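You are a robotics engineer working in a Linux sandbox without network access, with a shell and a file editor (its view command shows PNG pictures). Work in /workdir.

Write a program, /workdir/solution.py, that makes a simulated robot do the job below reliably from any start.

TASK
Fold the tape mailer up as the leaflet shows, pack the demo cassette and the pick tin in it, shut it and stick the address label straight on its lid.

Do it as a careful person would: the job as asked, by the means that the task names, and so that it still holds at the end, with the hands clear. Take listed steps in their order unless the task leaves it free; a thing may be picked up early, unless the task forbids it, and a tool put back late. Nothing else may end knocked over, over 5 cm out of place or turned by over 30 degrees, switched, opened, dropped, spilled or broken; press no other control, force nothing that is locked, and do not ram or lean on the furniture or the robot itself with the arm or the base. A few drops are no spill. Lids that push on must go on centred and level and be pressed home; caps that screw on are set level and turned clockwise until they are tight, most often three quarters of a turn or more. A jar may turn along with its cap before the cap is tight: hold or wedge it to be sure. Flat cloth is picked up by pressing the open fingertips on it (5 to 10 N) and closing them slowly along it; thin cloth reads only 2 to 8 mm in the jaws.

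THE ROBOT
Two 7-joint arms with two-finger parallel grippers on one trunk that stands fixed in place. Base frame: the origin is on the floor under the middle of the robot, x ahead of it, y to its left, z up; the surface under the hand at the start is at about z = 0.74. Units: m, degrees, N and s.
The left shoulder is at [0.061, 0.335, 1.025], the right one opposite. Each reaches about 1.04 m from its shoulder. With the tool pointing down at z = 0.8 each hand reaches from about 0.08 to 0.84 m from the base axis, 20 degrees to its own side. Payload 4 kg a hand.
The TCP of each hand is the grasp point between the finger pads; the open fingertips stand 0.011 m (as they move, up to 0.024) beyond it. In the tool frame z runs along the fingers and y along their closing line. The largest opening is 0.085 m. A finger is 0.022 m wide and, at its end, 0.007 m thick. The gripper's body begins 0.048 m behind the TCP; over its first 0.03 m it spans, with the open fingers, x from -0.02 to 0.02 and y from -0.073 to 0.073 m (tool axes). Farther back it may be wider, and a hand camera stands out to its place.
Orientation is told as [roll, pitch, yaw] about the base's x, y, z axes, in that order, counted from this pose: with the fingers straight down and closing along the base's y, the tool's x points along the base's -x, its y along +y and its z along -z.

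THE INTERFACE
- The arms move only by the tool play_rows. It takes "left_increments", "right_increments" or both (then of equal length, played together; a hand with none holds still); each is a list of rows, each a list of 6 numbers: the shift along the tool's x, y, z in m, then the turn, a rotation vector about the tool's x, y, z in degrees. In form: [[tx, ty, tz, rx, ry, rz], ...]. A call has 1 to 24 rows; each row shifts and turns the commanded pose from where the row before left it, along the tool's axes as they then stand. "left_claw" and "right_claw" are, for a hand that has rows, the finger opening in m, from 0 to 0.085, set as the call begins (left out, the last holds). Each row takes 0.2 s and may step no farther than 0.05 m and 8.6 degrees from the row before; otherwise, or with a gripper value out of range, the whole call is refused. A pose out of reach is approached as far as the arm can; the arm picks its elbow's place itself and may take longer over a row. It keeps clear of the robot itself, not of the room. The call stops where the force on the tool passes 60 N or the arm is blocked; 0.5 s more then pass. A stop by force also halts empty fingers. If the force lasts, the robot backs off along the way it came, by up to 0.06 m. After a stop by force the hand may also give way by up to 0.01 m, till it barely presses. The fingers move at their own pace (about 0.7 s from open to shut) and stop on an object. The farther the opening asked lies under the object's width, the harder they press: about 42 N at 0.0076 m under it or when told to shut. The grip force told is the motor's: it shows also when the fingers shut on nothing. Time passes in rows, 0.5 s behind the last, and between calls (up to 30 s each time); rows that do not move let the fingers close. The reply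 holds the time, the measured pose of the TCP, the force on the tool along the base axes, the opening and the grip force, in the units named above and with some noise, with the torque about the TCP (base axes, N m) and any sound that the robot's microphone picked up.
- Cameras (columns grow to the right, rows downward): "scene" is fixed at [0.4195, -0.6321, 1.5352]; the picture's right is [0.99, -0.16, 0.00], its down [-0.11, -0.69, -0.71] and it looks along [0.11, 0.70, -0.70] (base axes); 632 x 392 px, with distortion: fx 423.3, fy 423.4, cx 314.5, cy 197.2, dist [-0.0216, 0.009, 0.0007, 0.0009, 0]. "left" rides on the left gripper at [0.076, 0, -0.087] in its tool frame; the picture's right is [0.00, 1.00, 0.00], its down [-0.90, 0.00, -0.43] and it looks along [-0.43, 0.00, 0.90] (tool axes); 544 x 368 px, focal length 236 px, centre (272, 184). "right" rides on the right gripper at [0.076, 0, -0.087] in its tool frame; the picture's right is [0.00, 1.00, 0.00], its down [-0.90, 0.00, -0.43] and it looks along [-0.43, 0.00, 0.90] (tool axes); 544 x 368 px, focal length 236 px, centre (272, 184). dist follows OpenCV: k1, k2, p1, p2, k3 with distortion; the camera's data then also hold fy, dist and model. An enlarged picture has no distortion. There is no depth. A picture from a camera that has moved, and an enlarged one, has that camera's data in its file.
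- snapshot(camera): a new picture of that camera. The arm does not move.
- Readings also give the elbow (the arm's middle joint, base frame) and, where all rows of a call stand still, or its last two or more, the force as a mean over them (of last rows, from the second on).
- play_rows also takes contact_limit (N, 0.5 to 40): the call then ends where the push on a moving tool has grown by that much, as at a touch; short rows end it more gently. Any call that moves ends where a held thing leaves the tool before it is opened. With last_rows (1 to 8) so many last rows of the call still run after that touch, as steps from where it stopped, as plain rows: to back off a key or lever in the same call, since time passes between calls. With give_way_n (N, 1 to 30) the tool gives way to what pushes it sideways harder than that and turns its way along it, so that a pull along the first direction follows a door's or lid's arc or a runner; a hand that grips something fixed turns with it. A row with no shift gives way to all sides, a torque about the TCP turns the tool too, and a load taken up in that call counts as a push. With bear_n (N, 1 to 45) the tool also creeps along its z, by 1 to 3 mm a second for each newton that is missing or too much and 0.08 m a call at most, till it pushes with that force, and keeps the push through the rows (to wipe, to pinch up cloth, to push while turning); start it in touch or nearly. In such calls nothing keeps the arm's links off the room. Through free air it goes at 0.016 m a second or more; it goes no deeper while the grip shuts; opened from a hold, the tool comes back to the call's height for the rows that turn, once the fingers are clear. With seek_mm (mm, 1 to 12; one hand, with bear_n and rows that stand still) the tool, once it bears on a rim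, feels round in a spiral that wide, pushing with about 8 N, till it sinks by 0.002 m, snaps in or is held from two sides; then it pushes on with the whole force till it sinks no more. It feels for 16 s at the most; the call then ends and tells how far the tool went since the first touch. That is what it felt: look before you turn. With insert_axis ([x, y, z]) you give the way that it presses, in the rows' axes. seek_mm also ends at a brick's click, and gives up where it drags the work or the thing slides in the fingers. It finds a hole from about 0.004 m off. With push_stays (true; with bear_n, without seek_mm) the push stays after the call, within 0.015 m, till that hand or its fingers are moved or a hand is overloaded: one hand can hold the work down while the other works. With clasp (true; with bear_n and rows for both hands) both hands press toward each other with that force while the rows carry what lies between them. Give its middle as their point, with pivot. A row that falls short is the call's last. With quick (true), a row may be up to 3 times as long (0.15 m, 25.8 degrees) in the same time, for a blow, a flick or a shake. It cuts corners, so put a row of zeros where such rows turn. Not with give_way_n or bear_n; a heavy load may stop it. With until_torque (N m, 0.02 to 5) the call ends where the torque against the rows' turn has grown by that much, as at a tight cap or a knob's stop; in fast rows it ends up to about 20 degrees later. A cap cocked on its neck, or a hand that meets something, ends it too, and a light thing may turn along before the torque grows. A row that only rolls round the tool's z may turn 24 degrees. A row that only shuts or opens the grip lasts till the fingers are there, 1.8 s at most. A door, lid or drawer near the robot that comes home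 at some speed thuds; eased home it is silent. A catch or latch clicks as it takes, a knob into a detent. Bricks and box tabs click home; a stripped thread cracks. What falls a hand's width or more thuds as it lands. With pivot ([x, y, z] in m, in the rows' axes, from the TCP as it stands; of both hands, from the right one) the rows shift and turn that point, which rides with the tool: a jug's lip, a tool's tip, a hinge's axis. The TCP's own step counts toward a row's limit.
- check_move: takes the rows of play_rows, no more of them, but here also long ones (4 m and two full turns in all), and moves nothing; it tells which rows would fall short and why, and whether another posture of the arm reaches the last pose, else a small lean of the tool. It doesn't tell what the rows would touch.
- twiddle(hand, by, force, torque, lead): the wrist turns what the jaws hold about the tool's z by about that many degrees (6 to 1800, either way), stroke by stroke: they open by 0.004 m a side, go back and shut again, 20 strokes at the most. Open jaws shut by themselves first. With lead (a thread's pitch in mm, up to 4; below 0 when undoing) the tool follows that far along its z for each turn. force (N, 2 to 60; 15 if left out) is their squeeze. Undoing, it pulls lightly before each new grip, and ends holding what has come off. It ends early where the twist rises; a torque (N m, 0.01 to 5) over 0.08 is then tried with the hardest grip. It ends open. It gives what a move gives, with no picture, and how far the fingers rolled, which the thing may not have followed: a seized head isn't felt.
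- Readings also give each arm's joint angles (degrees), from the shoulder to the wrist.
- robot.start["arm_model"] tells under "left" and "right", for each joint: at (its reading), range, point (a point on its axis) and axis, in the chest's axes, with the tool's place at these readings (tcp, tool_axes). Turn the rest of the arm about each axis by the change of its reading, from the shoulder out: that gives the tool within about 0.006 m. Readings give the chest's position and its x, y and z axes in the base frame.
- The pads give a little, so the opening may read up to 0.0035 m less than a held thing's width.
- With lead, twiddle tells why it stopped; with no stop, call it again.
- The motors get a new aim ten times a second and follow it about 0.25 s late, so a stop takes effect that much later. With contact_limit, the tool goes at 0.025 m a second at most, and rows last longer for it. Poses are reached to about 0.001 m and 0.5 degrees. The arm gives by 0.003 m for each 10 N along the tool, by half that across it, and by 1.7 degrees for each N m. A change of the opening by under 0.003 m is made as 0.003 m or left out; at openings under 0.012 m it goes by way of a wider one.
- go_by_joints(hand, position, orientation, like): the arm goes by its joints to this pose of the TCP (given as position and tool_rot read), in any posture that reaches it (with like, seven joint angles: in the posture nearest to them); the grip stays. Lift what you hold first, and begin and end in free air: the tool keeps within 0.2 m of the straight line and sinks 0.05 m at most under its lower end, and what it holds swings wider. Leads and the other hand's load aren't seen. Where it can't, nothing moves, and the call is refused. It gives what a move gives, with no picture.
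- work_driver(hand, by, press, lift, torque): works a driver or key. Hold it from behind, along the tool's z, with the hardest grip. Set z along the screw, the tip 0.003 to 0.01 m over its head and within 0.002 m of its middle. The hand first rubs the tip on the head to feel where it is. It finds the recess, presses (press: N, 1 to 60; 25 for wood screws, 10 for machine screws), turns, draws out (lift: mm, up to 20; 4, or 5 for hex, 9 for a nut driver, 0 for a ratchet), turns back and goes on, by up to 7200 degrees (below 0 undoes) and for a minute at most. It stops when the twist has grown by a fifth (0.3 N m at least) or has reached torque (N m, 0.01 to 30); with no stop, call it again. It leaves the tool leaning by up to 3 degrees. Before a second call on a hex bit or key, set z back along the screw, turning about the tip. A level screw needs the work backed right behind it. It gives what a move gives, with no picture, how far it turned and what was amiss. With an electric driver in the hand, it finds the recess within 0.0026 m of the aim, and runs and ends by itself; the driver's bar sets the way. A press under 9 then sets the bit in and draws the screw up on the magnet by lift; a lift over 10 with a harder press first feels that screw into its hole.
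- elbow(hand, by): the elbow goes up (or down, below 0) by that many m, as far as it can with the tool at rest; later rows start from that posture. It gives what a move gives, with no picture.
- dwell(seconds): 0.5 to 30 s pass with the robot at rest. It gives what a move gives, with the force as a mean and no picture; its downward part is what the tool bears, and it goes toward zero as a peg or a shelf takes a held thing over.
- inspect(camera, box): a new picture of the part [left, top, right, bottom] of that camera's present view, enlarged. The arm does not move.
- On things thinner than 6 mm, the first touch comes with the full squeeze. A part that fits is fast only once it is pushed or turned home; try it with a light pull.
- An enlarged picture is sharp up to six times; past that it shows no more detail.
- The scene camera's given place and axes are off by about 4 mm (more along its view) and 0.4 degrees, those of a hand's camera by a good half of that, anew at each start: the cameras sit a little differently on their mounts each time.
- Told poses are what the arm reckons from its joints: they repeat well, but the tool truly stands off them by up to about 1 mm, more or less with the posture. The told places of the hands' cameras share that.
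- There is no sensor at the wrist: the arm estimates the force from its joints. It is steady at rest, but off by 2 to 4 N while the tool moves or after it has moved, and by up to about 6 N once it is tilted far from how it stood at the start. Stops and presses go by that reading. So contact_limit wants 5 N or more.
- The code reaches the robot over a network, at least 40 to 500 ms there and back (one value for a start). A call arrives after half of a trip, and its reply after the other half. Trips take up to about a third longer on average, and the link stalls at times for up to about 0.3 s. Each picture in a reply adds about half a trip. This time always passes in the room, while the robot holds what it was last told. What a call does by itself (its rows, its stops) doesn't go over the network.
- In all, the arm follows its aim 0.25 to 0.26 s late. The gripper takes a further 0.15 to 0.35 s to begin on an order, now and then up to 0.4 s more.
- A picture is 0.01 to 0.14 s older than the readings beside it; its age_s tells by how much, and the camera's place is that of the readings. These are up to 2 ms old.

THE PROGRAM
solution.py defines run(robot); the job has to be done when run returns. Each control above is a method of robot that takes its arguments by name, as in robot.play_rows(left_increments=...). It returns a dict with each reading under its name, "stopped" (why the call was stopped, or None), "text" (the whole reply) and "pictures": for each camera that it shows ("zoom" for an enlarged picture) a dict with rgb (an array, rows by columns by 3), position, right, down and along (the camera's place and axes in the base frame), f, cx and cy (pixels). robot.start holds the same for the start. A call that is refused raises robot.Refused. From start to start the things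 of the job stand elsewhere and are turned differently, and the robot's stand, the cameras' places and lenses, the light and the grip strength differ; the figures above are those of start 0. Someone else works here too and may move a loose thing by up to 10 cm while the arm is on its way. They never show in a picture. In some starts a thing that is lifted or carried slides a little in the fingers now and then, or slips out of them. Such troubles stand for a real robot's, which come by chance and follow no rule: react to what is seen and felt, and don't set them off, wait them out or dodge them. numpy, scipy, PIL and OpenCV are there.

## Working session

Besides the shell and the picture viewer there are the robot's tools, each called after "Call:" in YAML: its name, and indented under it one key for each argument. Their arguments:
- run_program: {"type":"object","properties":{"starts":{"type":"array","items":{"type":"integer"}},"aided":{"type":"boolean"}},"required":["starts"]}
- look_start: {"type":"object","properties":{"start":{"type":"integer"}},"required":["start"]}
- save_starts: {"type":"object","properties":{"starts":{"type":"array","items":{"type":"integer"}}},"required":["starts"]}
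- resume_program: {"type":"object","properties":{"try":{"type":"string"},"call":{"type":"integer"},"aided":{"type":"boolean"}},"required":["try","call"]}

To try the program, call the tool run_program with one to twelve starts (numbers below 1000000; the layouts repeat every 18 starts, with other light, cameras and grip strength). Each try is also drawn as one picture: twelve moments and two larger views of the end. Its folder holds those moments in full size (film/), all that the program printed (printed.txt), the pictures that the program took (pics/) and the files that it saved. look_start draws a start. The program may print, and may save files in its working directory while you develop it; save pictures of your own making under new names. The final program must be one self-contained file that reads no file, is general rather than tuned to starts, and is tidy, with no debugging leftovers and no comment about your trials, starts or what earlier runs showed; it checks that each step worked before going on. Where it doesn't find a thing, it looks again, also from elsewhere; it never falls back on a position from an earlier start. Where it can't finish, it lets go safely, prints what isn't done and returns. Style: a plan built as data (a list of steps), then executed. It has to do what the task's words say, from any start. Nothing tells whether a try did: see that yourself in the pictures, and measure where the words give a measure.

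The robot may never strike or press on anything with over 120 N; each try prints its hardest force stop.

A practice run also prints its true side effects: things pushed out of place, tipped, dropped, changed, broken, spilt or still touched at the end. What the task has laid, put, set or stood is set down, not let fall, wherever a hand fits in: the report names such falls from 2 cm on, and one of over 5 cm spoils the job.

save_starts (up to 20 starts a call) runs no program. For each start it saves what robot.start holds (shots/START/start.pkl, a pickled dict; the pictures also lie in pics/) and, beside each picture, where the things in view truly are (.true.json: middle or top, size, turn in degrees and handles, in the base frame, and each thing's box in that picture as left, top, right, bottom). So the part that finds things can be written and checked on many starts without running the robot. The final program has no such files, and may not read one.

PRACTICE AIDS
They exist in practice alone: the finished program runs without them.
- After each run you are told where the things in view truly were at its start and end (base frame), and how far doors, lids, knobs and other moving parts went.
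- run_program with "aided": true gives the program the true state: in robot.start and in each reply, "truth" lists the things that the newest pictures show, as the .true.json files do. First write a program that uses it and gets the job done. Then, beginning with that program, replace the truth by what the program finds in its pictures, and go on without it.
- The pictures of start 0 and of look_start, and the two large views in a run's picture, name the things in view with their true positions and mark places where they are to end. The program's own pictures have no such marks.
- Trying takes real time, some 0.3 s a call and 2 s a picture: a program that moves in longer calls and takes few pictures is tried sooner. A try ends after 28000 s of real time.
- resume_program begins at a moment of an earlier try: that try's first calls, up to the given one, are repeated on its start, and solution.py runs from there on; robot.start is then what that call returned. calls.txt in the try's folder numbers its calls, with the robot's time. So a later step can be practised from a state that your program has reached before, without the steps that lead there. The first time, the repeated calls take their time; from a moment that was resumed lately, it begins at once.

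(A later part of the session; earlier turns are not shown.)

```bash
sed -i "s/    if l.startswith('play')/    if l.startswith(('shows','edge')) or l.startswith('top') and float(l.split()[1])>.6: continue\n    if l.startswith('play')/; s/out+=' <'+/f=[x for x in f if not re.match(r'(front|back)=(7[3-9]|8.|9[012])',x)]\n        if f or q<.7: out+=' <'+/" /workdir/dev/S; /workdir/dev/S | sed 's/find-//g; s/ left-tool//g' | awk '/^[0-9]+@[0-9]+$/{next} {print}' | tr '\n' ' ' | sed 's/== /\n== /g' | cut -c1-2200
```

```text
== 092_start45 0@0 tin 0.57  [-2.2 0.4 0.7] 0.3 cassette 0.65  [4.7 -0.2 0.6] 0.0 label 0.71  [0.2 0.2 1.1] 0.5 1@15 <front=37/38> 2@37 | look#8 c55 q0.93 (494 85 153) err [0.1 0.3] 0.2 front=83/83 LfrontE=0/-7 3@55 >[628, 12, 98] | look#9 c63 q0.90 (627 11 98) err [-0.3 0.4] -0.1 front=82/? LfrontE=0/-7 RfrontE=0/-7 <back=33 lid=-0/1 tuck=22/22> 4@93 <lid=2/1 tuck=25/26> 5@108 | look#14 c129 q0.84 (632 12 101) err [-0.2 -0.1] -0.5 front=75/? back=74/? LfrontE=84/88 LbackE=86/89 RfrontE=0 6@129 >[412, 108, 90] | look#15 c137 q0.81 (412 109 90) err [-0.8 0.2] -0.2 front=82/? back=73/? LfrontE=84/88 LbackE=86/89 RfrontE=0/ click <Louter=89/90> 7@185 | look#19 c207 q0.89 (413 108 89) err [-0.4 0.1] 0.4 front=88/? back=88/? LfrontE=84/89 LbackE=87/89 RfrontE=82/ 8@207 click <Router=90/90> 9@251 >[496, 36, 98] | look#22 c259 q0.93 (497 35 98) err [-0. 0.2] 0.1 front=88/? back=89/? RbackE=83/89 Rtop=90/86 cassette 0.85  [5.2 0.5 0.7] 0.3 | look#24 c277 q0.90 (494 34 98) err [0.2 -0.1] 0.5 front=88/? back=89/? LbackE=87/89 Rtop=90/86 10@277 tin 0.77  [-1.4 1. 0.7] 0.3 | look#27 c294 q0.93 (494 34 98) err [-0.1 -0.3] 0.4 front=88/? back=89/? LbackE=87/89 Rtop=90/86 11@294 | ELBOW {'hand': 'right', 'by': 0.15} [345. -110.9 1244.1] [357.1 -134.9 1249.9] [0. 0.1 0.]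 None !297 right hand out of reach, approached as far as the arm can: row 1 <Lwing=86/86> 12@313 <Rwing=87/86> 13@331 <tuck=63/64> 14@349 <lid=90 tuck=88> 15@377 label 0.88  [0.4 0.5 1.5] 0.4 | look#38 c405 q0.98 (494 36 100) err [-0.1 1.1] 0.0 front=89/? back=92/? LfrontE=84/89 LbackE=87/89 Ltop=90/86  | PRINT The mailer is folded, packed, shut and labelled. | END call 405 real 1640 
== 092_start46 0@0 tin 0.31  [2.8 2. 0.2] -1.0 cassette 0.45  [5. -1. 0.2] -0.8 label 0.69  [-0.4 0.2 -0.] 0.1 1@15 <front=36/38> 2@37 | look#8 c55 q0.87 (613 86 -27) err [0.1 0.4] -0.3 front=83/83 LfrontE=0/-7 RfrontE=-0/-7 3@55 >[736, -84, 90] | look#9 c64 q0.78 (765 -56 35) err [0.5 -0.3] 0.1 front=83/67 RfrontE=-0/2 | look#10 c72 q0.81 (763 -55 39) err [0.1 -0.2] -0.3 front=83/70 | look#11 c80 q0.80 (760 -56 44) err [0.2 -0.1] -0.4 front=83/? | look#12 c88 q0.79 (757 -56 48) err [0.2 0.2] -0.2 front=83/? | PRINT lift the back wall: the mailer could not be slid into place <front=72 back=0/-0 lid=-0/0 tuck=-0/0> >[736, -84, 90] <front=72/71> <front=72/72> | look#16 c118 q0.86 (760 -58 48) err [0.4 -0.3] -0.5 front=73/? <front=72> | PRINT lift the back wall: the mailer could not be slid into place <front=71 back=-0/-0 lid=0/0 tuck=-0/0> >[736, -84, 90] <front=72/72> <front=71> <front=71> <front=72> | PRINT lift the back wall: the mailer could not be slid into place <front=71 back=-0/-0 lid=1/0 tuck=-0/0> | PRINT Gave up (it did not work in 3 attempts). Not done: lift the back wall; stand the back wall up; turn the  | END call 170 real 814 
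== 092_start47 0@0 tin 0.47  [-1.2 -0. -0.6] 1.6 cassette 0.58  [-5.5 1.5 -0.7] 0.5 label 0.69  [-0.7 0.7 -0.8] 0.1 1@15 <front=39/38> 2@37 | look#8 c55 q0.83 (574 74 -58) err [-1.4 -0.9] -0.0 front=84/84 LfrontE=-0/-11 RfrontE=-0/-11 3@55 >[700, 12, 98] | look#9 c64 q0.91 (698 14 98) err [0.4 0.5] -0.0 front=83/? LfrontE=0/-11 RfrontE=0/-11 <back=34 lid=-1/1 tuck=21/22> 4@94 <lid=1/1 tuck=25/25> 5@109 >[496, 24, 98] | look#13 c117 q0.76 (495 25 98) err [0. 0.8] 0.2 front=83/? back=80/? LfrontE=1/-11 LbackE=-1/-7 RfrontE=1/-11  | look#15 c138 q0.80 (495 25 98) err [0.7 0.4] 0.2 front=76/? back=73/? LfrontE=81/86 LbackE=85/89 RfrontE=1/-11 6@138 click <Louter=88/90> 7@186 >[496, 120, 90] | look#18 c194 q0.75 (495 119 90) err [-1.3 1.6] 0.4 front=86/? back=88/? LfrontE=81/89 LbackE=85/89 Ltop=90/83  | look#20 c216 q0.87 (496 117 90) err [-0.6 0.7] 0.3 front=87/? back=88/? LfrontE=82/89 LbackE=85/89 Ltop=90/81  8@216 >[496, 84, 74] | look#21 c224 q0.74 (496 82 74) err [-0.9 0.6] 0.1 front=87/? back=89/? LfrontE=82/89 LbackE=85/89 Ltop=90/80 L click <q0.67 Router=88/90> 9@268 >[508, 24, 98] | look#24 c276 q0.76 (508 24 98) err [-0.1 1.1] -0.2 front=87/? back=90/? LbackE=85/89 Ltop=90/76 Linner=91/103  cassette 0.82  [-5.5 1.6 -0.6] 0.5 | look#26 c294 q0.74 (504 23 98) err [-0.1 1.2] -0.4 front=87/? back=90/? LbackE=85/89 Ltop=90/76 Linner=91/103  10@294 tin 0.75  [-0.5 1.2 -0.6] 0.3 | look#29 c311 q0.75 (504 23 98) err [0.1 1.] -0.4 front=87/? back=90/? LbackE=85/89 Ltop=90/76 Linner=91/103 Rt 11@311 <Lwing=87/87> 12@329 <Rwing=89/88> 13@347 <tuck=65/65> 14@365 <lid=88 tuck=88> 15@391 label 0.86  [-0.7 0.6 -0.4] -0.0 | look#40 c419 q0.88 (504 21 98) err [-0.5 1.1] -0.3 front=88/? back=92/? LfrontE=82/89 LbackE=85/89 Ltop=90/80  | PRINT The mailer is folded, packed, shut and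 labelled. | END call 419 real 1737 
== 092_start48 0@0 tin 0.51  [-0.7 2.6 0.7] 0.8 cassette 0.69  [5. -0.3 0.5] 0.4 label 0.75  [0.5 -0. 0.6] -0.4 1@15 <front=39/38> 2@37 | look#8 c55 q0.87 (462 30 -149) err [0.2 0.4] -0.2 front=85/84 LfrontE=0/-12 RfrontE=-0/-12 3@55 >[616, -48, 98] | look#9 c64 q0.91 (615 -48 98) err [0.3 0.3] -0.0 front=84/85 LfrontE=0/-12 RfrontE=-0/-12 <back=34 lid=-1/1 tuck=26/22> 4@99 <lid=2/1 tuck=25/25> 5@114 >[592, -96, 98] | look#13 c122 q0.82 (591 -97 98) err [0.1 -0.3] -0.1 front=84/? back=81/? LfrontE=1/-12 LbackE=-1/-9 RfrontE=1/ | look#15 c143 q0.85 (591 -97 98) err [-0.3 -0.1] -0.1 front=74/? back=73/? LfrontE=85/89 LbackE=88/88 RfrontE=1 6@143 >[544, -72, 114] <back=72> click <Louter=89/90> 7@200 >[400, 72, 98] | look#19 c208 q0.76 (401 71 98) err [-0.8 0.3] 0.1 front=87/? back=88/? LfrontE=85/89 Ltop=89/80 Linner=91/99 R | look#21 c230 q0.88 (401 71 98) err [-1.1 0.5] 0.1 front=87/? back=89/? LfrontE=85/89 Ltop=89/78 Linner=91/101  8@230 click <Router=90/90> 9@271 >[460, -12, 90] | look#24 c279 q0.88 (460 -14 90) err [-0.7 0.5] -0.0 front=89/? back=89/? Ltop=89/75 Linner=91/104 Rtop=90/93 R cassette 0.85  [5.2 -0.3 0.6] 0.3 | look#26 c297 q0.90 (455 -14 89) err [-1.4 0.3] -0.1 front=88/? back=90/? Ltop=90/75 Linner=91/104 Rtop=90/93 R 10@297 tin 0.80  [0.1 1. 0.6] 0.6 | look#29 c314 q0.90 (455 -14 89) err [-1.3 0.1] 0.0 front=88/? back=89/? Ltop=90/75 Linner=91/104 Rtop=90/93 Ri 11@314 | ELBOW {'hand': 'right', 'by': 0.15} [331. -163. 1299.8] [331. -163. 1299.8] [0. 0. 0.] None !317 right hand out of reach, approached as far as the arm can: row 1 <Lwing=87/85> 12@333 <Lwing=88/85 Rwing=87/85> 13@351 >[580, -48, 90] <Lwing=88/85 Rwing=88/85> <tuck=65/64 Lwing=88/85 Rwing=88/85> 14@377 <lid=89 tuck=87> 15@405 label 0.88  [-0.2 0.4 0.2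] -0.3 !410 right hand out of reach, approached as far as the arm can: row 2 (row 2: joint 4 at its end (1 is at the shoulder); short | look#41 c434 q0.98 (581 -50 91) err [-0.8 -0.] -0.1 front=88/? back=92/? Ltop=90/77 Linner=91/102 RfrontE=84/8 | PRINT The mailer is folded, packed, shut and labelled. | END call 434 real 1693 
== 092_start50 0@0 tin 0.51  [-3.7 0.9 0.5] 0.4 cassette 0.66  [-7.5 0.4 0.4] -0.2 label 0.72  [-0.6 1.5 0.7] 0.0 1@15 <front=39/38> 2@37 | look#8 c55 q0.84 (546 -28 -104) err [1.1 -1.3] 0.3 front=84/84 LfrontE=-0/-9 RfrontE=-0/-9 3@55 >[676, -36, 98] | look#9 c64 q0.91 (674 -39 98) err [-0.2 1.8] -0.2 front=83/84 LfrontE=0/-9 RfrontE=0/-9 <back=34 lid=-1/1 tuck=21/22> 4@94 <lid=2/1 tuck=25/25> 5@109 >[436, -24, 90] | look#13 c117 q0.75 (433 -23 90) err [-0.9 1.3] -0.2 front=82/? back=80/? LfrontE=1/-9 LbackE=-0/-7 RfrontE=1/- | look#15 c138 q0.79 (433 -23 90) err [-1.5 1.1] -0.2 front=76/? back=73/? LfrontE=83/86 LbackE=87/89 RfrontE=1/ 6@138 click <Louter=89/90> 7@185 >[448, 36, 90] <tuck=19/21> | look#20 c215 q0.88 (449 32 90) err [-1.3 1.4] 0.1 front=87/? back=88/? LfrontE=83/89 RfrontE=82/89 RbackE=84/9 8@215 click <Router=90/90> 9@259 cassette 0.80  [-7. 0.4 0.5] -0.0 | look#24 c278 q0.84 (448 30 91) err [-1.6 1.] -0.3 front=88/? back=89/? Ltop=90/86 RbackE=84/90 Rtop=89/81 Rinn 10@278 tin 0.73  [-1.7 1. 0.5] -0.2 | look#27 c295 q0.84 (448 30 91) err [-1.6 0.9] -0.3 front=88/? back=89/? Ltop=90/86 RbackE=84/90 Rtop=89/81 Rin 11@295 | ELBOW {'hand': 'right', 'by': 0.15} [328.2 -143. 1290.] [328.2 -143. 1290.] [0.1 0. 0.] None !298 right hand out of reach, approached as far as the arm can: row 1 <Lwing=85/86> 12@314 >[472, -36, 98] | look#30 c322 q0.84 (472 -39 98) err [-2.5 1.5] -0.3 front=88/? back=90/? Ltop=90/84 Linner=91/95 RbackE=84/89  <Rwing=88/85>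 13@340 <tuck=63/64 Rwing=88/85> 14@358 <lid=90 tuck=88> 15@384 label 0.87  [-0.4 1.2 -0.2] 0.2 | look#39 c412 q0.90 (472 -40 98) err [-1.9 1.4] -0.1 front=89/? back=92/? LfrontE=82/89 Ltop=90/93 Linner=91/86 | PRINT The mailer is folded, packed, shut and labelled. | END call 412 real 1750 
== 092_start51 0@0 tin 0.59  [0.7 -1.1 0.9] -0.6 cassette 0.57  [5.2 -0.7 0.8] -0.1 label 0.72  [2. -1.3 0.9] -0.6 1@15 <front=38/38> 2@37 | look#8 c55 q0.89 (525 9 -16) err [0.7 1.2] 0.4 front=85/84 LfrontE=-0/-10 RfrontE=-1/-10 3@55 >[664, -12, 98] | look#9 c63 q0.91 (664 -13 98) err [0.7 -1.3] 0.1 front=83/84 LfrontE=0/-10 RfrontE=-0/-10 <back=34 lid=-2/1 tuck=24/21> 4@93 <lid=1/1 tuck=24/25> 5@108 >[448, -12, 90] | look#13 c116 q0.77 (447 -11 90) err [1. -0.4] 0.0 front=83/? back=80/? LfrontE=1/-10 LbackE=-1/-8 RfrontE=-0/- | look#15 c137 q0.80 (447 -11 90) err [0.6 -1.] -0.1 front=75/? back=74/? LfrontE=86/88 LbackE=86/86 RfrontE=-0/ 6@137 click <Louter=90/90> 7@185 >[448, 48, 90] | look#18 c193 q0.76 (448 49 90) err [-0.2 -0.6] 0.2 front=86/? back=88/? LfrontE=87/89 Linner=91/88 RfrontE=-0/ | look#20 c215 q0.90 (448 50 90) err [0.4 -1.] 0.1 front=88/? back=89/? LfrontE=87/89 RfrontE=82/92 RbackE=83/94 8@215 click <Router=90/90> 9@259 >[496, 0, 98] | look#23 c267 q0.90 (496 1 98) err [0.5 -0.5] 0.2 front=88/? back=90/? Ltop=90/86 RbackE=83/89 cassette 0.83  [5.4 0.7 0.8] -0.3 | look#25 c285 q0.88 (494 0 99) err [0.3 -0.7] 0.0 front=88/? back=90/? Ltop=90/86 RbackE=83/89 10@285 tin 0.77  [0.7 0.9 0.9] 0.0 tin 0.78  [0.4 1. 0.9] 0.2 | look#30 c309 q0.89 (494 1 99) err [0.4 -0.8] 0.1 front=88/? back=90/? Ltop=90/86 11@309 <Lwing=89/85> 12@327 <Lwing=89/85 Rwing=88/84> 13@345 <tuck=62/62 Lwing=89/85 Rwing=87/84> 14@363 <lid=89 tuck=87> 15@389 label 0.89  [0.9 -1.6 0.4] -0.1 | look#41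 c417 q0.99 (492 2 100) err [1. -0.] -0.2 front=88/? back=92/? Ltop=90/85 Linner=91/94 RfrontE=83/89 Rb | PRINT The mailer is folded, packed, shut and labelled. | END call 417 real 1598 
== 092_start52 0@0 tin 0.57  [-1.1 -1.6 0.1] 0.9 cassette 0.68  [-4.8 -1.1 0.1] 0.3 label 0.69  [0.5 -1.3 -1.1] 0.2 1@15 <front=39/38> 2@37 | look#8 c55 q0.78 (489 117 -73) err [-0.4 0.8] -0.3 front=84/84 LfrontE=-0/-12 RfrontE=-0/-12 3@55 >[616, 60, 106] !59 left hand out of reach, approached as far as the arm can: row 8 (row 8: joint 1 at its end (1 is at the shoulder); short b !60 left hand out of reach, approached as far as the arm can: row 1 (row 1: joint 1 at its end (1 is at the shoulder); short b !61 left hand out of reach, approached as far as the arm can: row 1 (row 1: joint 1 at its end (1 is at the shoulder); short b !62 left hand out of reach, approached as far as the arm can: row 1 (row 1: joint 1 at its end (1 is at the shoulder); short b !63 left hand out of reach, approached as far as the arm can: row 1 (row 1: joint 1 at its end (1 is at the shoulder); short b !64 left hand out of reach, approached as far as the arm can: row 1 (row 1: joint 1 at its end (1 is at the shoulder); short b | PRINT lift the back wall: out of reach, approached as far as the arm can: row 1 (row 1: joint 1 at its end (1  <back=1 lid=-0 tuck=-3> >[616, 60, 106] !74 left hand out of reach, approached as far as the arm can: row 7 (row 7: joint 1 at its end (1 is at the shoulder); short b !75 left hand out of reach, approached as far as the arm can: row 1 (row 1: joint 1 at its end (1 is at the shoulder); short b | PRINT lift the back wall: out of reach, approached as far as the arm can: row 1 (row 1: joint 1 at its end (1  !77 left hand out of reach, approached as far as the arm can: row 3 (row 3: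 joint 1 at its end (1 is at the shoulder); short b !79 left hand out of reach, approached as far as the arm can: row 1 (row 1: joint 1 at its end (1 is at the shoulder); short b !80 left hand out of reach, approached as far as the arm can: row 1 (row 1: joint 1 at its end (1 is at the shoulder); short b | PRINT Gave up (out of reach, approached as far as the arm can: row 1 (row 1: joint 1 at its end (1 is at the s | END call 80 real 300 
== 092_start53 0@0 tin 0.50  [1. 0.8 0.1] -0.0 cassette 0.62  [-4.5 0.9 0.2] 0.5 label 0.73  [1.1 0.5 -0.8] 0.1 1@15 <front=36/37> 2@47 | look#8 c65 q0.90 (555 12 23) err [-0.2 1.3] 0.3 front=83/82 RfrontE=-0/-6 3@65 >[688, 12, 98] | look#9 c73 q0.86 (687 14 99) err [0.6 -0.2] 0.5 front=82/? LfrontE=0/-6 RfrontE=-0/-6 <back=33 lid=1/1 tuck=22/22> 4@103 <q0.69 lid=3/1 tuck=22/26> >[532, 72, 114] <tuck=23/26> <q0.61 lid=3/1 tuck=23/26> 5@141 >[484, 60, 90] <q0.66 > <Rwing=-3/0> 6@170 click <lid=2/-2 Louter=89/90> 7@217 | look#21 c239 q0.79 (486 61 92) err [1.1 0.2] 0.2 front=87/? back=88/? LfrontE=83/89 LbackE=84/89 Linner=91/88  8@239 >[496, 72, 74] | look#22 c247 q0.91 (497 72 74) err [0.5 0.9] 0.5 front=87/? back=89/? LfrontE=83/89 LbackE=84/89 RfrontE=82/88 !248 left hand out of reach, approached as far as the arm can: row 5 (row 5: joint 1 at its end (1 is at the shoulder); short  !249 left hand out of reach, approached as far as the arm can: row 1 (row 1: joint 1 at its end (1 is at the shoulder); short  | PRINT roll the right side over its ears: out of reach, approached as far as the arm can: row 1 (row 1: joint 1 !251 left hand out of reach, approached as far as the arm can: row 1 (row 1: joint 1 at its end (1 is at the shoulder); short  !253 left hand out of reach, approached as far as the arm can: row 1 (row 1: joint 1 at its end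 (1 is at the shoulder); short  !255 left hand out of reach, approached as far as the arm can: row 1 (row 1: joint 1, 6 at its end (1 is at the shoulder); sho !257 left hand out of reach, approached as far as the arm can: row 1 (row 1: joint 1, 6 at its end (1 is at the shoulder); sho | PRINT Gave up (out of reach, approached as far as the arm can: row 1 (row 1: joint 1 at its end (1 is at the s | END call 257 real 1003 
== 092_start54 0@0 tin 0.54  [1. -0. 1.4] -0.3 cassette 0.63  [-5.3 -0. 1.3] 0.1 label 0.69  [1. 0.7 0.9] -0.5 1@15 <front=37/37> 2@37 | look#8 c55 q0.90 (487 148 -158) err [0.2 -0.8] -0.2 front=83/83 LfrontE=0/-9 RfrontE=-1/-9 3@55 >[664, 0, 98] | look#9 c63 q0.90 (663 1 98) err [0.6 0.1] -0.2 front=83/? LfrontE=0/-9 RfrontE=-1/-9 <back=34 lid=-1/1 tuck=23/22> 4@93 <lid=2/1 tuck=25/25> <lid=2/1 tuck=25/25> 5@123 >[424, 96, 90] | look#14 c131 q0.72 (423 98 90) err [0.8 -0.4] -0.1 front=82/? back=84/? LfrontE=1/-9 LbackE=-1/-10 RfrontE=-1/ | look#16 c152 q0.77 (423 97 90) err [-0.5 0.2] -0.1 front=74/? back=77/? LfrontE=85/87 LbackE=86/88 RfrontE=-1/ 6@152 click <Louter=89/90> 7@200 | ELBOW {'hand': 'left', 'by': 0.15} [319.1 69.8 1230.] [339. 152.9 1286.3] [0.3 0. 0.1] None !203 left hand out of reach, approached as far as the arm can: row 1 | look#20 c223 q0.90 (424 97 90) err [-0.4 -0.3] -0.1 front=88/? back=89/? LfrontE=86/89 LbackE=87/89 RfrontE=82 8@223 | ELBOW {'hand': 'left', 'by': 0.15} [321. 76. 1236.1] [337. 148.9 1285.1] [0.1 -0.1 0.] None !226 left hand out of reach, approached as far as the arm can: row 1 click <Router=90/90> 9@271 cassette 0.84  [-5.1 0.1 1.3] 0.0 | look#24 c289 q0.88 (423 95 92) err [0. 0.6] -0.2 front=88/? back=90/? RbackE=83/89 Rtop=90/83 Rinner=91/96 10@289 tin 0.73  [0.8 0.2 1.4] -0.1 | look#27 c306 q0.89 (424 95 92) err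 [0.2 0.3] -0.2 front=87/? back=90/? RbackE=83/89 Rtop=90/83 Rinner=91/96 11@306 | ELBOW {'hand': 'right', 'by': 0.15} [310.1 -107. 1279.9] [310.1 -107. 1279.9] [-0.1 0. 0.] None !309 right hand out of reach, approached as far as the arm can: row 1 <Lwing=89/85> 12@325 | ELBOW {'hand': 'left', 'by': 0.15} [284.9 62. 1258.2] [304.1 145.2 1313.7] [0. 0.1 0.] None !328 left hand out of reach, approached as far as the arm can: row 1 <Lwing=89/85 Rwing=86/84> 13@344 <tuck=61/62 Lwing=89/85 Rwing=87/84> 14@362 >[508, 48, 106] <Lwing=89/85 Rwing=87/84> <lid=90 tuck=88> 15@396 label 0.88  [0.5 0.8 1.6] -0.3 | look#39 c424 q0.98 (510 49 107) err [0.4 0.] -0.0 front=88/? back=92/? LfrontE=86/89 Ltop=90/85 Linner=91/94 R | PRINT The mailer is folded, packed, shut and labelled. | END call 424 real 1485 
== 092_start57 0@0 tin 0.41  [-0.5 -2.7 0.5] 0.3 cassette 0.56  [-5.3 -0.9 0.3] -0.0 label 0.59  [0. -0.5 1.4] -0.4 1@15 <front=37/37> 2@37 | look#8 c55 q0.91 (459 -61 -2) err [-0.1 -1.4] -0.1 front=84/83 LfrontE=-0/-9 RfrontE=-0/-9 3@55 >[604, -72, 98] | look#9 c63 q0.91 (604 -74 98) err [-1. -0.2] -0.0 front=83/84 LfrontE=-0/-9 RfrontE=0/-9 <back=33 lid=-0/1 tuck=23/21> 4@93 <lid=2/1 tuck=24/25> 5@108 >[436, -60, 90] | look#13 c116 q0.74 (435 -60 90) err [-1.3 -0.] 0.1 front=83/? back=80/? LfrontE=0/-9 LbackE=-0/-8 RfrontE=0/-9 | look#15 c137 q0.77 (435 -61 90) err [-1.6 0.] 0.1 front=75/? back=73/? LfrontE=84/88 LbackE=89/90 RfrontE=0/-9 6@137 click <lid=1/-1 Louter=90/90> 7@184 | look#19 c206 q0.87 (437 -63 90) err [-1.6 -0.7] 0.2 front=89/? back=88/? LfrontE=85/89 Ltop=90/83 Linner=91/96 8@206 click <Router=90/90> 9@253 cassette 0.83  [-5. -0.2 0.5] -0.2 | look#23 c271 q0.82 (439 -65 91) err [-2. 0.4] 0.3 front=89/? back=89/? Ltop=90/81 Linner=91/98 RbackE=83/89 Rt 10@271 tin 0.78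  [0.4 -0.7 0.5] 0.3 | look#26 c288 q0.79 (439 -65 91) err [-2.2 0.2] 0.4 front=89/? back=89/? Ltop=90/81 Linner=91/98 Rtop=90/85 Rin 11@288 >[496, -84, 98] | look#27 c296 q0.89 (496 -86 98) err [-1.5 -0.1] -0.1 front=89/? back=89/? Ltop=90/79 Linner=91/100 RbackE=83/8 <Lwing=88/86> 12@314 <Lwing=89/86 Rwing=87/84> 13@332 <tuck=63/64 Lwing=89/86 Rwing=88/84> 14@350 <lid=87 tuck=89> 15@378 label 0.87  [-0.6 0.3 1.7] -0.2 | look#38 c406 q0.96 (497 -90 98) err [-1.5 0.6] 0.5 front=89/? back=92/? LfrontE=85/89 Linner=91/88 RbackE=84/8 | PRINT The mailer is folded, packed, shut and labelled. | END call 406 real 1668 
== 092_start60 0@0 tin 0.51  [0.1 -2.3 -0.] -0.6 cassette 0.53  [-4.5 -1.5 0.] -0.1 label 0.70  [0.9 0. -0.2] -0.3 1@15 COST1.5 <front=40/38> 2@37 COST1.5 | look#8 c55 q0.76 (625 95 -91) err [-0.9 1.2] 0.4 front=84/84 LfrontE=-1/-10 RfrontE=-1/-10 3@55 >[676, 84, 98] | look#9 c64 q0.92 (675 87 98) err [0.6 -1.5] -0.1 front=83/? LfrontE=-0/-10 RfrontE=-1/-10 COST1.9 <back=35 lid=-1/1 tuck=23/21> 4@94 >[520, 84, 122] <back=34> <lid=2/1 tuck=26/25> 5@117 >[472, 12, 90] | look#14 c125 q0.74 (473 12 90) err [0.4 -1.4] 0.4 front=83/? back=81/? LfrontE=0/-10 LbackE=-1/-9 RfrontE=-1/- | look#16 c146 q0.74 (473 12 90) err [0.9 -1.2] 0.3 front=76/? back=74/? LfrontE=83/88 LbackE=87/86 RfrontE=-1/- 6@146 click <Louter=90/90> 7@193 >[484, 120, 90] | look#19 c201 q0.72 (484 122 90) err [0.7 -0.9] -0.0 front=86/? back=88/? LfrontE=83/89 LbackE=87/89 Ltop=90/79 | ELBOW {'hand': 'left', 'by': 0.15} [385.1 222.9 1270.2] [385.1 222.9 1270.2] [0. 0. 0.] None !204 left hand out of reach, approached as far as the arm can: row 1 | look#21 c224 q0.80 (485 123 90) err [0.8 -0.4] 0.2 front=88/? back=88/? LfrontE=83/89 LbackE=87/89 Ltop=90/78  8@224 >[496, 84, 74] | look#22 c232 q0.88 (497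 86 74) err [0.6 -1.2] -0.6 front=88/? back=89/? LfrontE=83/89 LbackE=87/89 Ltop=90/76  click <Router=92/90> 9@279 cassette 0.41  [8. -1.1 1.] -1.0 | look#26 c298 q0.86 (500 87 74) err [0.1 -0.3] 0.3 front=89/? back=90/? LbackE=87/89 Ltop=90/75 Linner=91/104 R 10@298 tin 0.70  [2.2 -1.6 1.] 0.6 | look#29 c315 q0.89 (500 87 74) err [-0.2 -0.5] 0.3 front=88/? back=90/? LbackE=87/89 Ltop=90/75 Linner=91/104  11@315 | ELBOW {'hand': 'right', 'by': 0.15} [319. -90. 1254.] [328.2 -107.2 1261.1] [0.1 -0.2 0.] None !318 right hand out of reach, approached as far as the arm can: row 1 <Lwing=76/84> 12@334 >[508, 48, 106] <Lwing=76/84> | ELBOW {'hand': 'left', 'by': 0.15} [353. 201.9 1298.] [353. 201.9 1298.] [0. 0. 0.] None !345 left hand out of reach, approached as far as the arm can: row 1 <Lwing=77/84 Rwing=89/83> 13@361 click <tuck=63/64 Lwing=78/84 Rwing=89/83> 14@379 <lid=89 tuck=88 Lwing=78/89> 15@407 label 0.88  [0.4 -0.3 1.1] -0.2 <Lwing=78/89> | PRINT The mailer is folded, packed, shut and labelled. | 
== 092_start61 0@0 tin 0.60  [-0.6 0.7 -1.2] -0.3 cassette 0.70  [6.1 0.1 -1.1] -0.4 label 0.74  [-0.5 -0.8 -0.4] 0.2 1@15 COST0.7 <front=38/38> 2@37 COST0.6 | look#8 c55 q0.80 (493 165 -120) err [-0.1 0.9] -0.1 front=84/84 LfrontE=0/-12 RfrontE=0/-12 3@55 >[616, 84, 106] !61 left hand out of reach, approached as far as the arm can: row 9 (row 9: joint 1 at its end (1 is at the shoulder); short b | PRINT lift the back wall: out of reach, approached as far as the arm can: row 9 (row 9: joint 1 at its end (1  !63 left hand out of reach, approached as far as the arm can: row 1 (row 1: joint 1 at its end (1 is at the shoulder); short b !65 left hand out of reach, approached as far as the arm can: row 1 (row 1: joint 1 at its end (1 is at the shoulder); short b !67 left hand out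 of reach, approached as far as the arm can: row 1 (row 1: joint 1 at its end (1 is at the shoulder); short b !69 left hand out of reach, approached as far as the arm can: row 1 (row 1: joint 1 at its end (1 is at the shoulder); short b | PRINT Gave up (out of reach, approached as far as the arm can: row 1 (row 1: joint 1 at its end (1 is at the s | END call 69 real 314 
```

```bash
cd /workdir; cat dev/S; ls src dev; wc -l src/*.py
```

```text
#!/bin/bash
# short logs: S [runno] [start]
n=$(ls -td /workdir/runs/*|head -1|xargs basename|cut -d_ -f1)
for d in $(ls -dv /workdir/runs/${1:-$n}_start${2:-*}); do echo "== $(basename $d)"; python3 - $d/log.txt <<'P'
import sys,re
out=''
for l in open(sys.argv[1]):
    l=re.sub(' +',' ',l.strip()).replace('[ ','[').replace(' ]',']')
    if l.startswith('STEP'): w=l.split(); out+='\n%s@%s'%(w[1],w[-2]); continue
    if l.startswith('give'): out+=' g'+l[7:] if '-v' in sys.argv else ''; continue
    if l.startswith(('glance','width','hold','survey','ARMS')): continue
    if l.startswith(('shows','edge')) or l.startswith('top') and float(l.split()[1])>.6: continue
    if l.startswith('play'): c=float(l.split()[-1]); out+=' COST%.1f'%c if c>.6 else ''; continue
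    if l.startswith('look'):
        q=float(re.search(r' q([\d.]+)',l)[1]); f=[x for x in re.findall(r'\S+=\S+',l) if not re.search('top|inner',x) and not(re.search(r'E=-?[012]/',x))]
        f=[x for x in f if not re.match(r'[LR]\w+E=\d+/(8[4-9]|9.)',x)]
        f=[x for x in f if not re.match(r'(front|back)=(7[3-9]|8.|9[012])',x)]
        if f or q<.7: out+=' <'+('q%.2f '%q if q<.7 else '')+' '.join(x.replace('/?','') for x in f)+'>'; continue
    if l.startswith('slide'): out+=' >'+str([round(float(x)) for x in re.findall(r'-?[\d.]+',l)][:2]+[round(float(l.split()[-1]))]); continue
    if l.startswith('TEXT'): out+=' '+('click' if 'heard: click' in l else 'left-tool' if 'held thing' in l else '!'+l[5:130]); continue
    if l.startswith('find'): out+=' '+re.sub(r'#\d+ (pick |address )?','-',re.sub(r'\[[^]]*\] -?\d+ err','',l)); continue
    out+=' | '+l[:110]
print(out.strip())
P
done
dev:
L
S
blank_ortho.npy
c1.py
c2.py
c3.py
c4.py
c5.py
col.py
e1.py
e10.py
e11.py
e12.py
e13.py
e14.py
e15.py
e16.py
e17.py
e18.py
e19.py
e2.py
e20.py
e21.py
e22.py
e23.py
e24.py
e25.py
e26.py
e27.py
e28.py
e29.py
e3.py
e30.py
e31.py
e32.py
e33.py
e34.py
e35.py
e36.py
e37.py
e38.py
e39.py
e4.py
e40.py
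e41.py
e42.py
e43.py
e44.py
e45.py
e46.py
e47.py
e48.py
e5.py
e6.py
e7.py
e8.py
e9.py
fake.py
feas.py
hd.py
last.sh
last2.sh
mk.sh
mont.py
ortho.py
st.py
st2.py
st3.py
st4.py
xlib.py

src:
all.py
data.py
dbg.py
e_survey.py
ed.py
mk.sh
p1_base.py
p2_vision.py
p3_arms.py
p4_room.py
p5_motions.py
p6_job.py
sim.py
t1.py
t10.py
t11.py
t12.py
t13.py
t14.py
t15.py
t16.py
t17.py
t18.py
t2.py
t3.py
t4.py
t5.py
t6.py
t7.py
t8.py
t9.py
x0.py
x1.py
x2.py
x3.py
  1762 src/all.py
    15 src/data.py
   123 src/dbg.py
    16 src/e_survey.py
     8 src/ed.py
   264 src/p1_base.py
   264 src/p2_vision.py
   235 src/p3_arms.py
   111 src/p4_room.py
   434 src/p5_motions.py
   454 src/p6_job.py
   118 src/sim.py
    21 src/t1.py
    16 src/t10.py
    14 src/t11.py
    18 src/t12.py
    14 src/t13.py
    19 src/t14.py
     9 src/t15.py
    28 src/t16.py
    15 src/t17.py
     7 src/t18.py
    24 src/t2.py
    10 src/t3.py
    11 src/t4.py
    20 src/t5.py
    15 src/t6.py
    10 src/t7.py
     7 src/t8.py
    12 src/t9.py
    10 src/x0.py
    18 src/x1.py
     7 src/x2.py
    13 src/x3.py
  4122 total
```

```bash
cd /workdir/src; cat p1_base.py
```

```text
"""Fold the tape mailer, pack it, shut it and stick the label on.

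Lengths are in mm and angles in degrees. The mailer's frame lies on the table under the middle of
its base, with y toward the lid. Every motion is written in that frame (or in the frame of the thing
that is picked up), rehearsed to find a spot on the table where it is in reach and clear of
everything, played, and then checked with the hands' cameras. The plan is the list PLAN at the end.
"""
import contextlib
import itertools
import re
from collections import namedtuple
from functools import lru_cache, partial

import cv2
import numpy as np
from scipy import ndimage, optimize, sparse, spatial
from scipy.spatial.transform import Rotation

X, Y, Z = np.eye(3)
SIDE = {'left': 1, 'right': -1}
OTHER = {'left': 'right', 'right': 'left'}
SHOULDER = {hand: np.array([61.0, 335.0 * s, 1025.0]) for hand, s in SIDE.items()}
WRIST = 309.0                    # from the TCP back to the middle of the wrist
REACH = (265.0, 730.0)           # from the shoulder to the middle of the wrist
TWIST = 150.0                    # of the camera, from the line shoulder to hand
TABLE_HEIGHT = 740.0             # nominal; measured at the start


class Failed(Exception):
    """A step did not do what it should."""


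# ------------------------------------------------------------------------------------- geometry

def cos(angle):
    return np.cos(np.radians(angle))


def sin(angle):
    return np.sin(np.radians(angle))


def wrap(angle):
    return (angle + 180) % 360 - 180


def unit(vector):
    return np.asarray(vector, float) / np.linalg.norm(vector)


def turn(axis, angle):
    return Rotation.from_rotvec(unit(axis) * np.radians(angle)).as_matrix()


def heading(vector):
    return np.degrees(np.arctan2(vector[..., 1], vector[..., 0]))


def level(angle):
    return np.array([cos(angle), sin(angle), 0.0])


def lean(x=0, y=0):
    """The way up an arm that leans by these angles toward x and toward y."""
    return unit([np.tan(np.radians(x)), np.tan(np.radians(y)), 1])


def tilted(toward, angle):
    return unit(toward) * sin(angle) + Z * cos(angle)


def rectangle(length, width):
    return np.array([(1, 1), (-1, 1), (-1, -1), (1, -1)]) * (length / 2, width / 2)


def along_outline(corners, spacing):
    """Points along a closed polygon, and the direction of the side that each lies on."""
    points, directions = [], []
    for a, b in zip(corners, np.roll(corners, -1, axis=0)):
        n = max(1, int(np.linalg.norm(b - a) / spacing))
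        points += [a + (b - a) * (k + 0.5) / n for k in range(n)]
        directions += [unit(b - a)] * n
    return np.array(points), np.array(directions)


class Pose(namedtuple('Pose', 'at axes')):
    """The TCP's place and the tool's axes (columns)."""

    def shifted(self, by):
        return Pose(self.at + by, self.axes)

    def backed(self, distance, rise=0):
        return self.shifted(Z * rise - self.axes[:, 2] * distance)


class Frame:
    """A level frame in the base frame."""

    def __init__(self, x, y, z, yaw):
        self.origin, self.yaw = np.array([x, y, z], float), float(yaw)
        self.axes = np.column_stack([level(yaw), level(yaw + 90), Z])

    def points(self, local):
        return np.asarray(local) @ self.axes.T + self.origin

    def pose(self, local):
        return Pose(self.points(local.at), self.axes @ local.axes)

    def local(self, pose):
        return Pose((pose.at - self.origin) @ self.axes, self.axes.T @ pose.axes)


BASE = Frame(0, 0, 0, 0)


# ----------------------------------------------------------------------------------------- hand

TIP_CORNERS = np.array([(8, 6.5, 0), (11, 6.5, -4), (11, 13, -6.5)])


def tip_length(gap):
    """How far the fingertips stand beyond the TCP at this opening."""
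    return np.interp(gap, [0, 20, 40, 60, 75, 85], [24, 23.5, 21.8, 18.5, 14.5, 11])


def tip_at(point, up, camera, gap=0, finger=None):
    """The pose that has the middle of the fingertips (or the pad on the side `finger`) at point."""
    z = -unit(up)
    x = unit(camera - z * np.dot(camera, z))
    y = np.cross(z, x)
    at = np.asarray(point, float) - z * tip_length(gap)
    if finger is not None:
        at -= y * np.sign(y @ finger) * gap / 2
    return Pose(at, np.column_stack([x, y, z]))


def tip_on(point, normal, up, camera):
    """The pose that sets the shut fingertips on a surface."""
    x, y, _ = tip_at(point, up, camera).axes.T
    return tip_at(point + normal * (11 * abs(normal @ x) + 6.5 * abs(normal @ y)), up, camera)


def tip_against(point, normal, up, camera, gap=0, finger=None):
    """The pose that puts the shut fingertips, or one finger, against card whose middle is at point."""
    axes = tip_at(point, up, camera).axes
    x, y, z = -normal @ axes
    across = abs(y) if finger is None else max(np.sign(axes[:, 1] @ finger) * y, 0)
    return tip_at(point + normal * (max(TIP_CORNERS @ [abs(x), across, z]) + CARD / 2), up, camera, gap, finger)


def block(xs, ys, zs):
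    return np.array(list(itertools.product(xs, ys, zs)), float)


@lru_cache(None)
def hand_pieces(gap):
    """The hand and wrist as convex pieces, in the tool's axes."""
    tip, pad, knuckle = tip_length(gap), gap / 2, (61 + gap / 7, -64 + gap / 8.5)
    pieces = [block((-20, 20), (-41, 41), (-103, -48)), block((62, 97), (-21, 21), (-116, -84)),
              block((-52, -30), (-20, 20), (-121, -84)), block((30, 77), (-46, 46), (-166, -140)),
              np.array([level(a) * r + Z * z for a in range(0, 360, 45) for r, z in ((38, -95), (46, -140), (46, -340))])]
    for s in (1, -1):
        pieces.append(np.vstack([block((-11, 11), (s * pad, s * (pad + 6.5)), [tip]),
                                 block((-11, 11), (s * pad, s * (pad + 13)), (tip - 7, tip - 40))]))
        pieces.append(np.vstack([block((-13, 13), (s * pad, s * (pad + 13)), [tip - 40]),
                                 block((-20, 20), (s * 10, s * knuckle[0]), (knuckle[1], knuckle[1] - 10))]))
    return pieces


def thinned(points, cell):
    """The first point in each cell."""
    return points[np.unique(np.round(points / cell) @ (1, 1e3, 1e6), return_index=True)[1]]


@lru_cache(None)
def hand_cloud(gap):
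    lines = [np.linspace(a, b, int(np.linalg.norm(b - a) / 6) + 2)
             for piece in hand_pieces(gap) for a, b in itertools.combinations(piece, 2)]
    return thinned(np.vstack(hand_pieces(gap) + lines), 16)


@lru_cache(None)
def hand_tree(gap):
    return spatial.cKDTree(hand_cloud(gap))


def reach_margin(hand, wrists, cameras):
    """How far (mm) the arm is from its limits, for wrist middles and camera directions in the base frame."""
    arm = wrists - SHOULDER[hand]
    length = np.linalg.norm(arm, axis=-1)
    twist = np.abs(wrap(heading(cameras) - heading(arm)))
    return np.minimum(np.minimum(length - REACH[0], REACH[1] - length), 3 * (TWIST - twist))


def ease(hand, pose):
    """The same for a pose in the base frame, with room to lift."""
    return reach_margin(hand, pose.backed(WRIST, 20).at, pose.axes[:, 0])


# --------------------------------------------------------------------------------------- mailer

CARD = 2.5
Panel = namedtuple('Panel', 'parent hinge outward outline')


def mirrored(half):
    return np.array(half + [(-x, y) for x, y in reversed(half)], float)


def mailer_panels():
    """The blank as it lies flat; a parent comes before the panels that hang on it."""
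    panels = {
        'base': Panel(None, None, None, rectangle(167, 98)),
        'front': Panel('base', -49, -Y, mirrored([(80.5, -104.3), (80.5, -49)])),
        'back': Panel('base', 49, Y, mirrored([(80.5, 49), (80.5, 104)])),
        'lid': Panel('back', 104, Y, mirrored([(72.2, 104), (72.2, 198.6)])),
        'tuck': Panel('lid', 198.6, Y, mirrored([(67.5, 198.6), (67.5, 228), (66, 236), (62, 242), (56, 246), (48, 247.6)]))}
    ear = np.array([(80, 52), (121, 52), (125, 56.5), (125, 86), (100, 101), (80, 102)])
    one_side = {
        'front ear': ('front', 80, ear * (1, -1)),
        'back ear': ('back', 80, ear),
        'outer wall': ('base', 83.5, [(83.5, 49), (89, 50.5), (138.6, 50.5), (138.6, -50.5), (89, -50.5), (83.5, -49)]),
        'wall top': ('outer wall', 138.6, [(138.6, 46.5), (145.2, 46.5), (145.2, -46.5), (138.6, -46.5)]),
        'inner wall': ('wall top', 145.2, [(145.2, 46.5), (198, 43.5), (198, -43.5), (145.2, -46.5)]),
        'wing': ('lid', 72.2, [(72.2, 106.5), (86, 111), (92, 115), (118, 147), (118, 176), (72.2, 192)])}
    for hand, s in SIDE.items():
        for name, (parent, hinge, outline) in one_side.items():
            parent = f'{hand} {parent}' if parent in one_side else parent
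            panels[f'{hand} {name}'] = Panel(parent, s * hinge, s * X, np.array(outline) * (s, 1))
    return panels


PANELS = mailer_panels()      # 'left' and 'right' are the robot's, with the lid toward it
HINGES = list(PANELS)[1:]
RIMS = [along_outline(panel.outline, 5) for panel in PANELS.values()]
RIM_PANEL = np.concatenate([[k] * len(points) for k, (points, _) in enumerate(RIMS)])
RIM_POINTS, RIM_WAYS = (np.pad(np.vstack(part), ((0, 0), (0, 1))) for part in zip(*RIMS))


def panel_poses(frame, folds):
    """For each panel, the axes and origin that take its flat outline to where it is at these folds."""
    poses = {'base': (frame.axes, frame.points(Z * CARD / 2))}
    for name in HINGES:
        parent, hinge, out, _ = PANELS[name]
        c, s = cos(folds[name]), sin(folds[name])
        fold = np.eye(3) + np.outer(out * (c - 1) + Z * s, out) + np.outer(Z * (c - 1) - out * s, Z)
        pivot = np.abs(out) * hinge
        axes, origin = poses[parent]
        poses[name] = (axes @ fold, origin + axes @ (pivot - fold @ pivot))
    return [np.array(part) for part in zip(*poses.values())]


def mailer_rims(frame, folds):
    """Points along the middle of every panel's edge, the edge's direction there and the panel's normal."""
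    axes, origins = (part[RIM_PANEL] for part in panel_poses(frame, folds))
    return np.einsum('nij,nj->ni', axes, RIM_POINTS) + origins, np.einsum('nij,nj->ni', axes, RIM_WAYS), axes[:, :, 2]


def mailer_pieces(frame, folds):
    """The corners of each panel, with its thickness."""
    return [np.vstack([panel.outline @ axes[:, :2].T + origin + axes[:, 2] * s * CARD / 2 for s in (1, -1)])
            for panel, axes, origin in zip(PANELS.values(), *panel_poses(frame, folds))]
```

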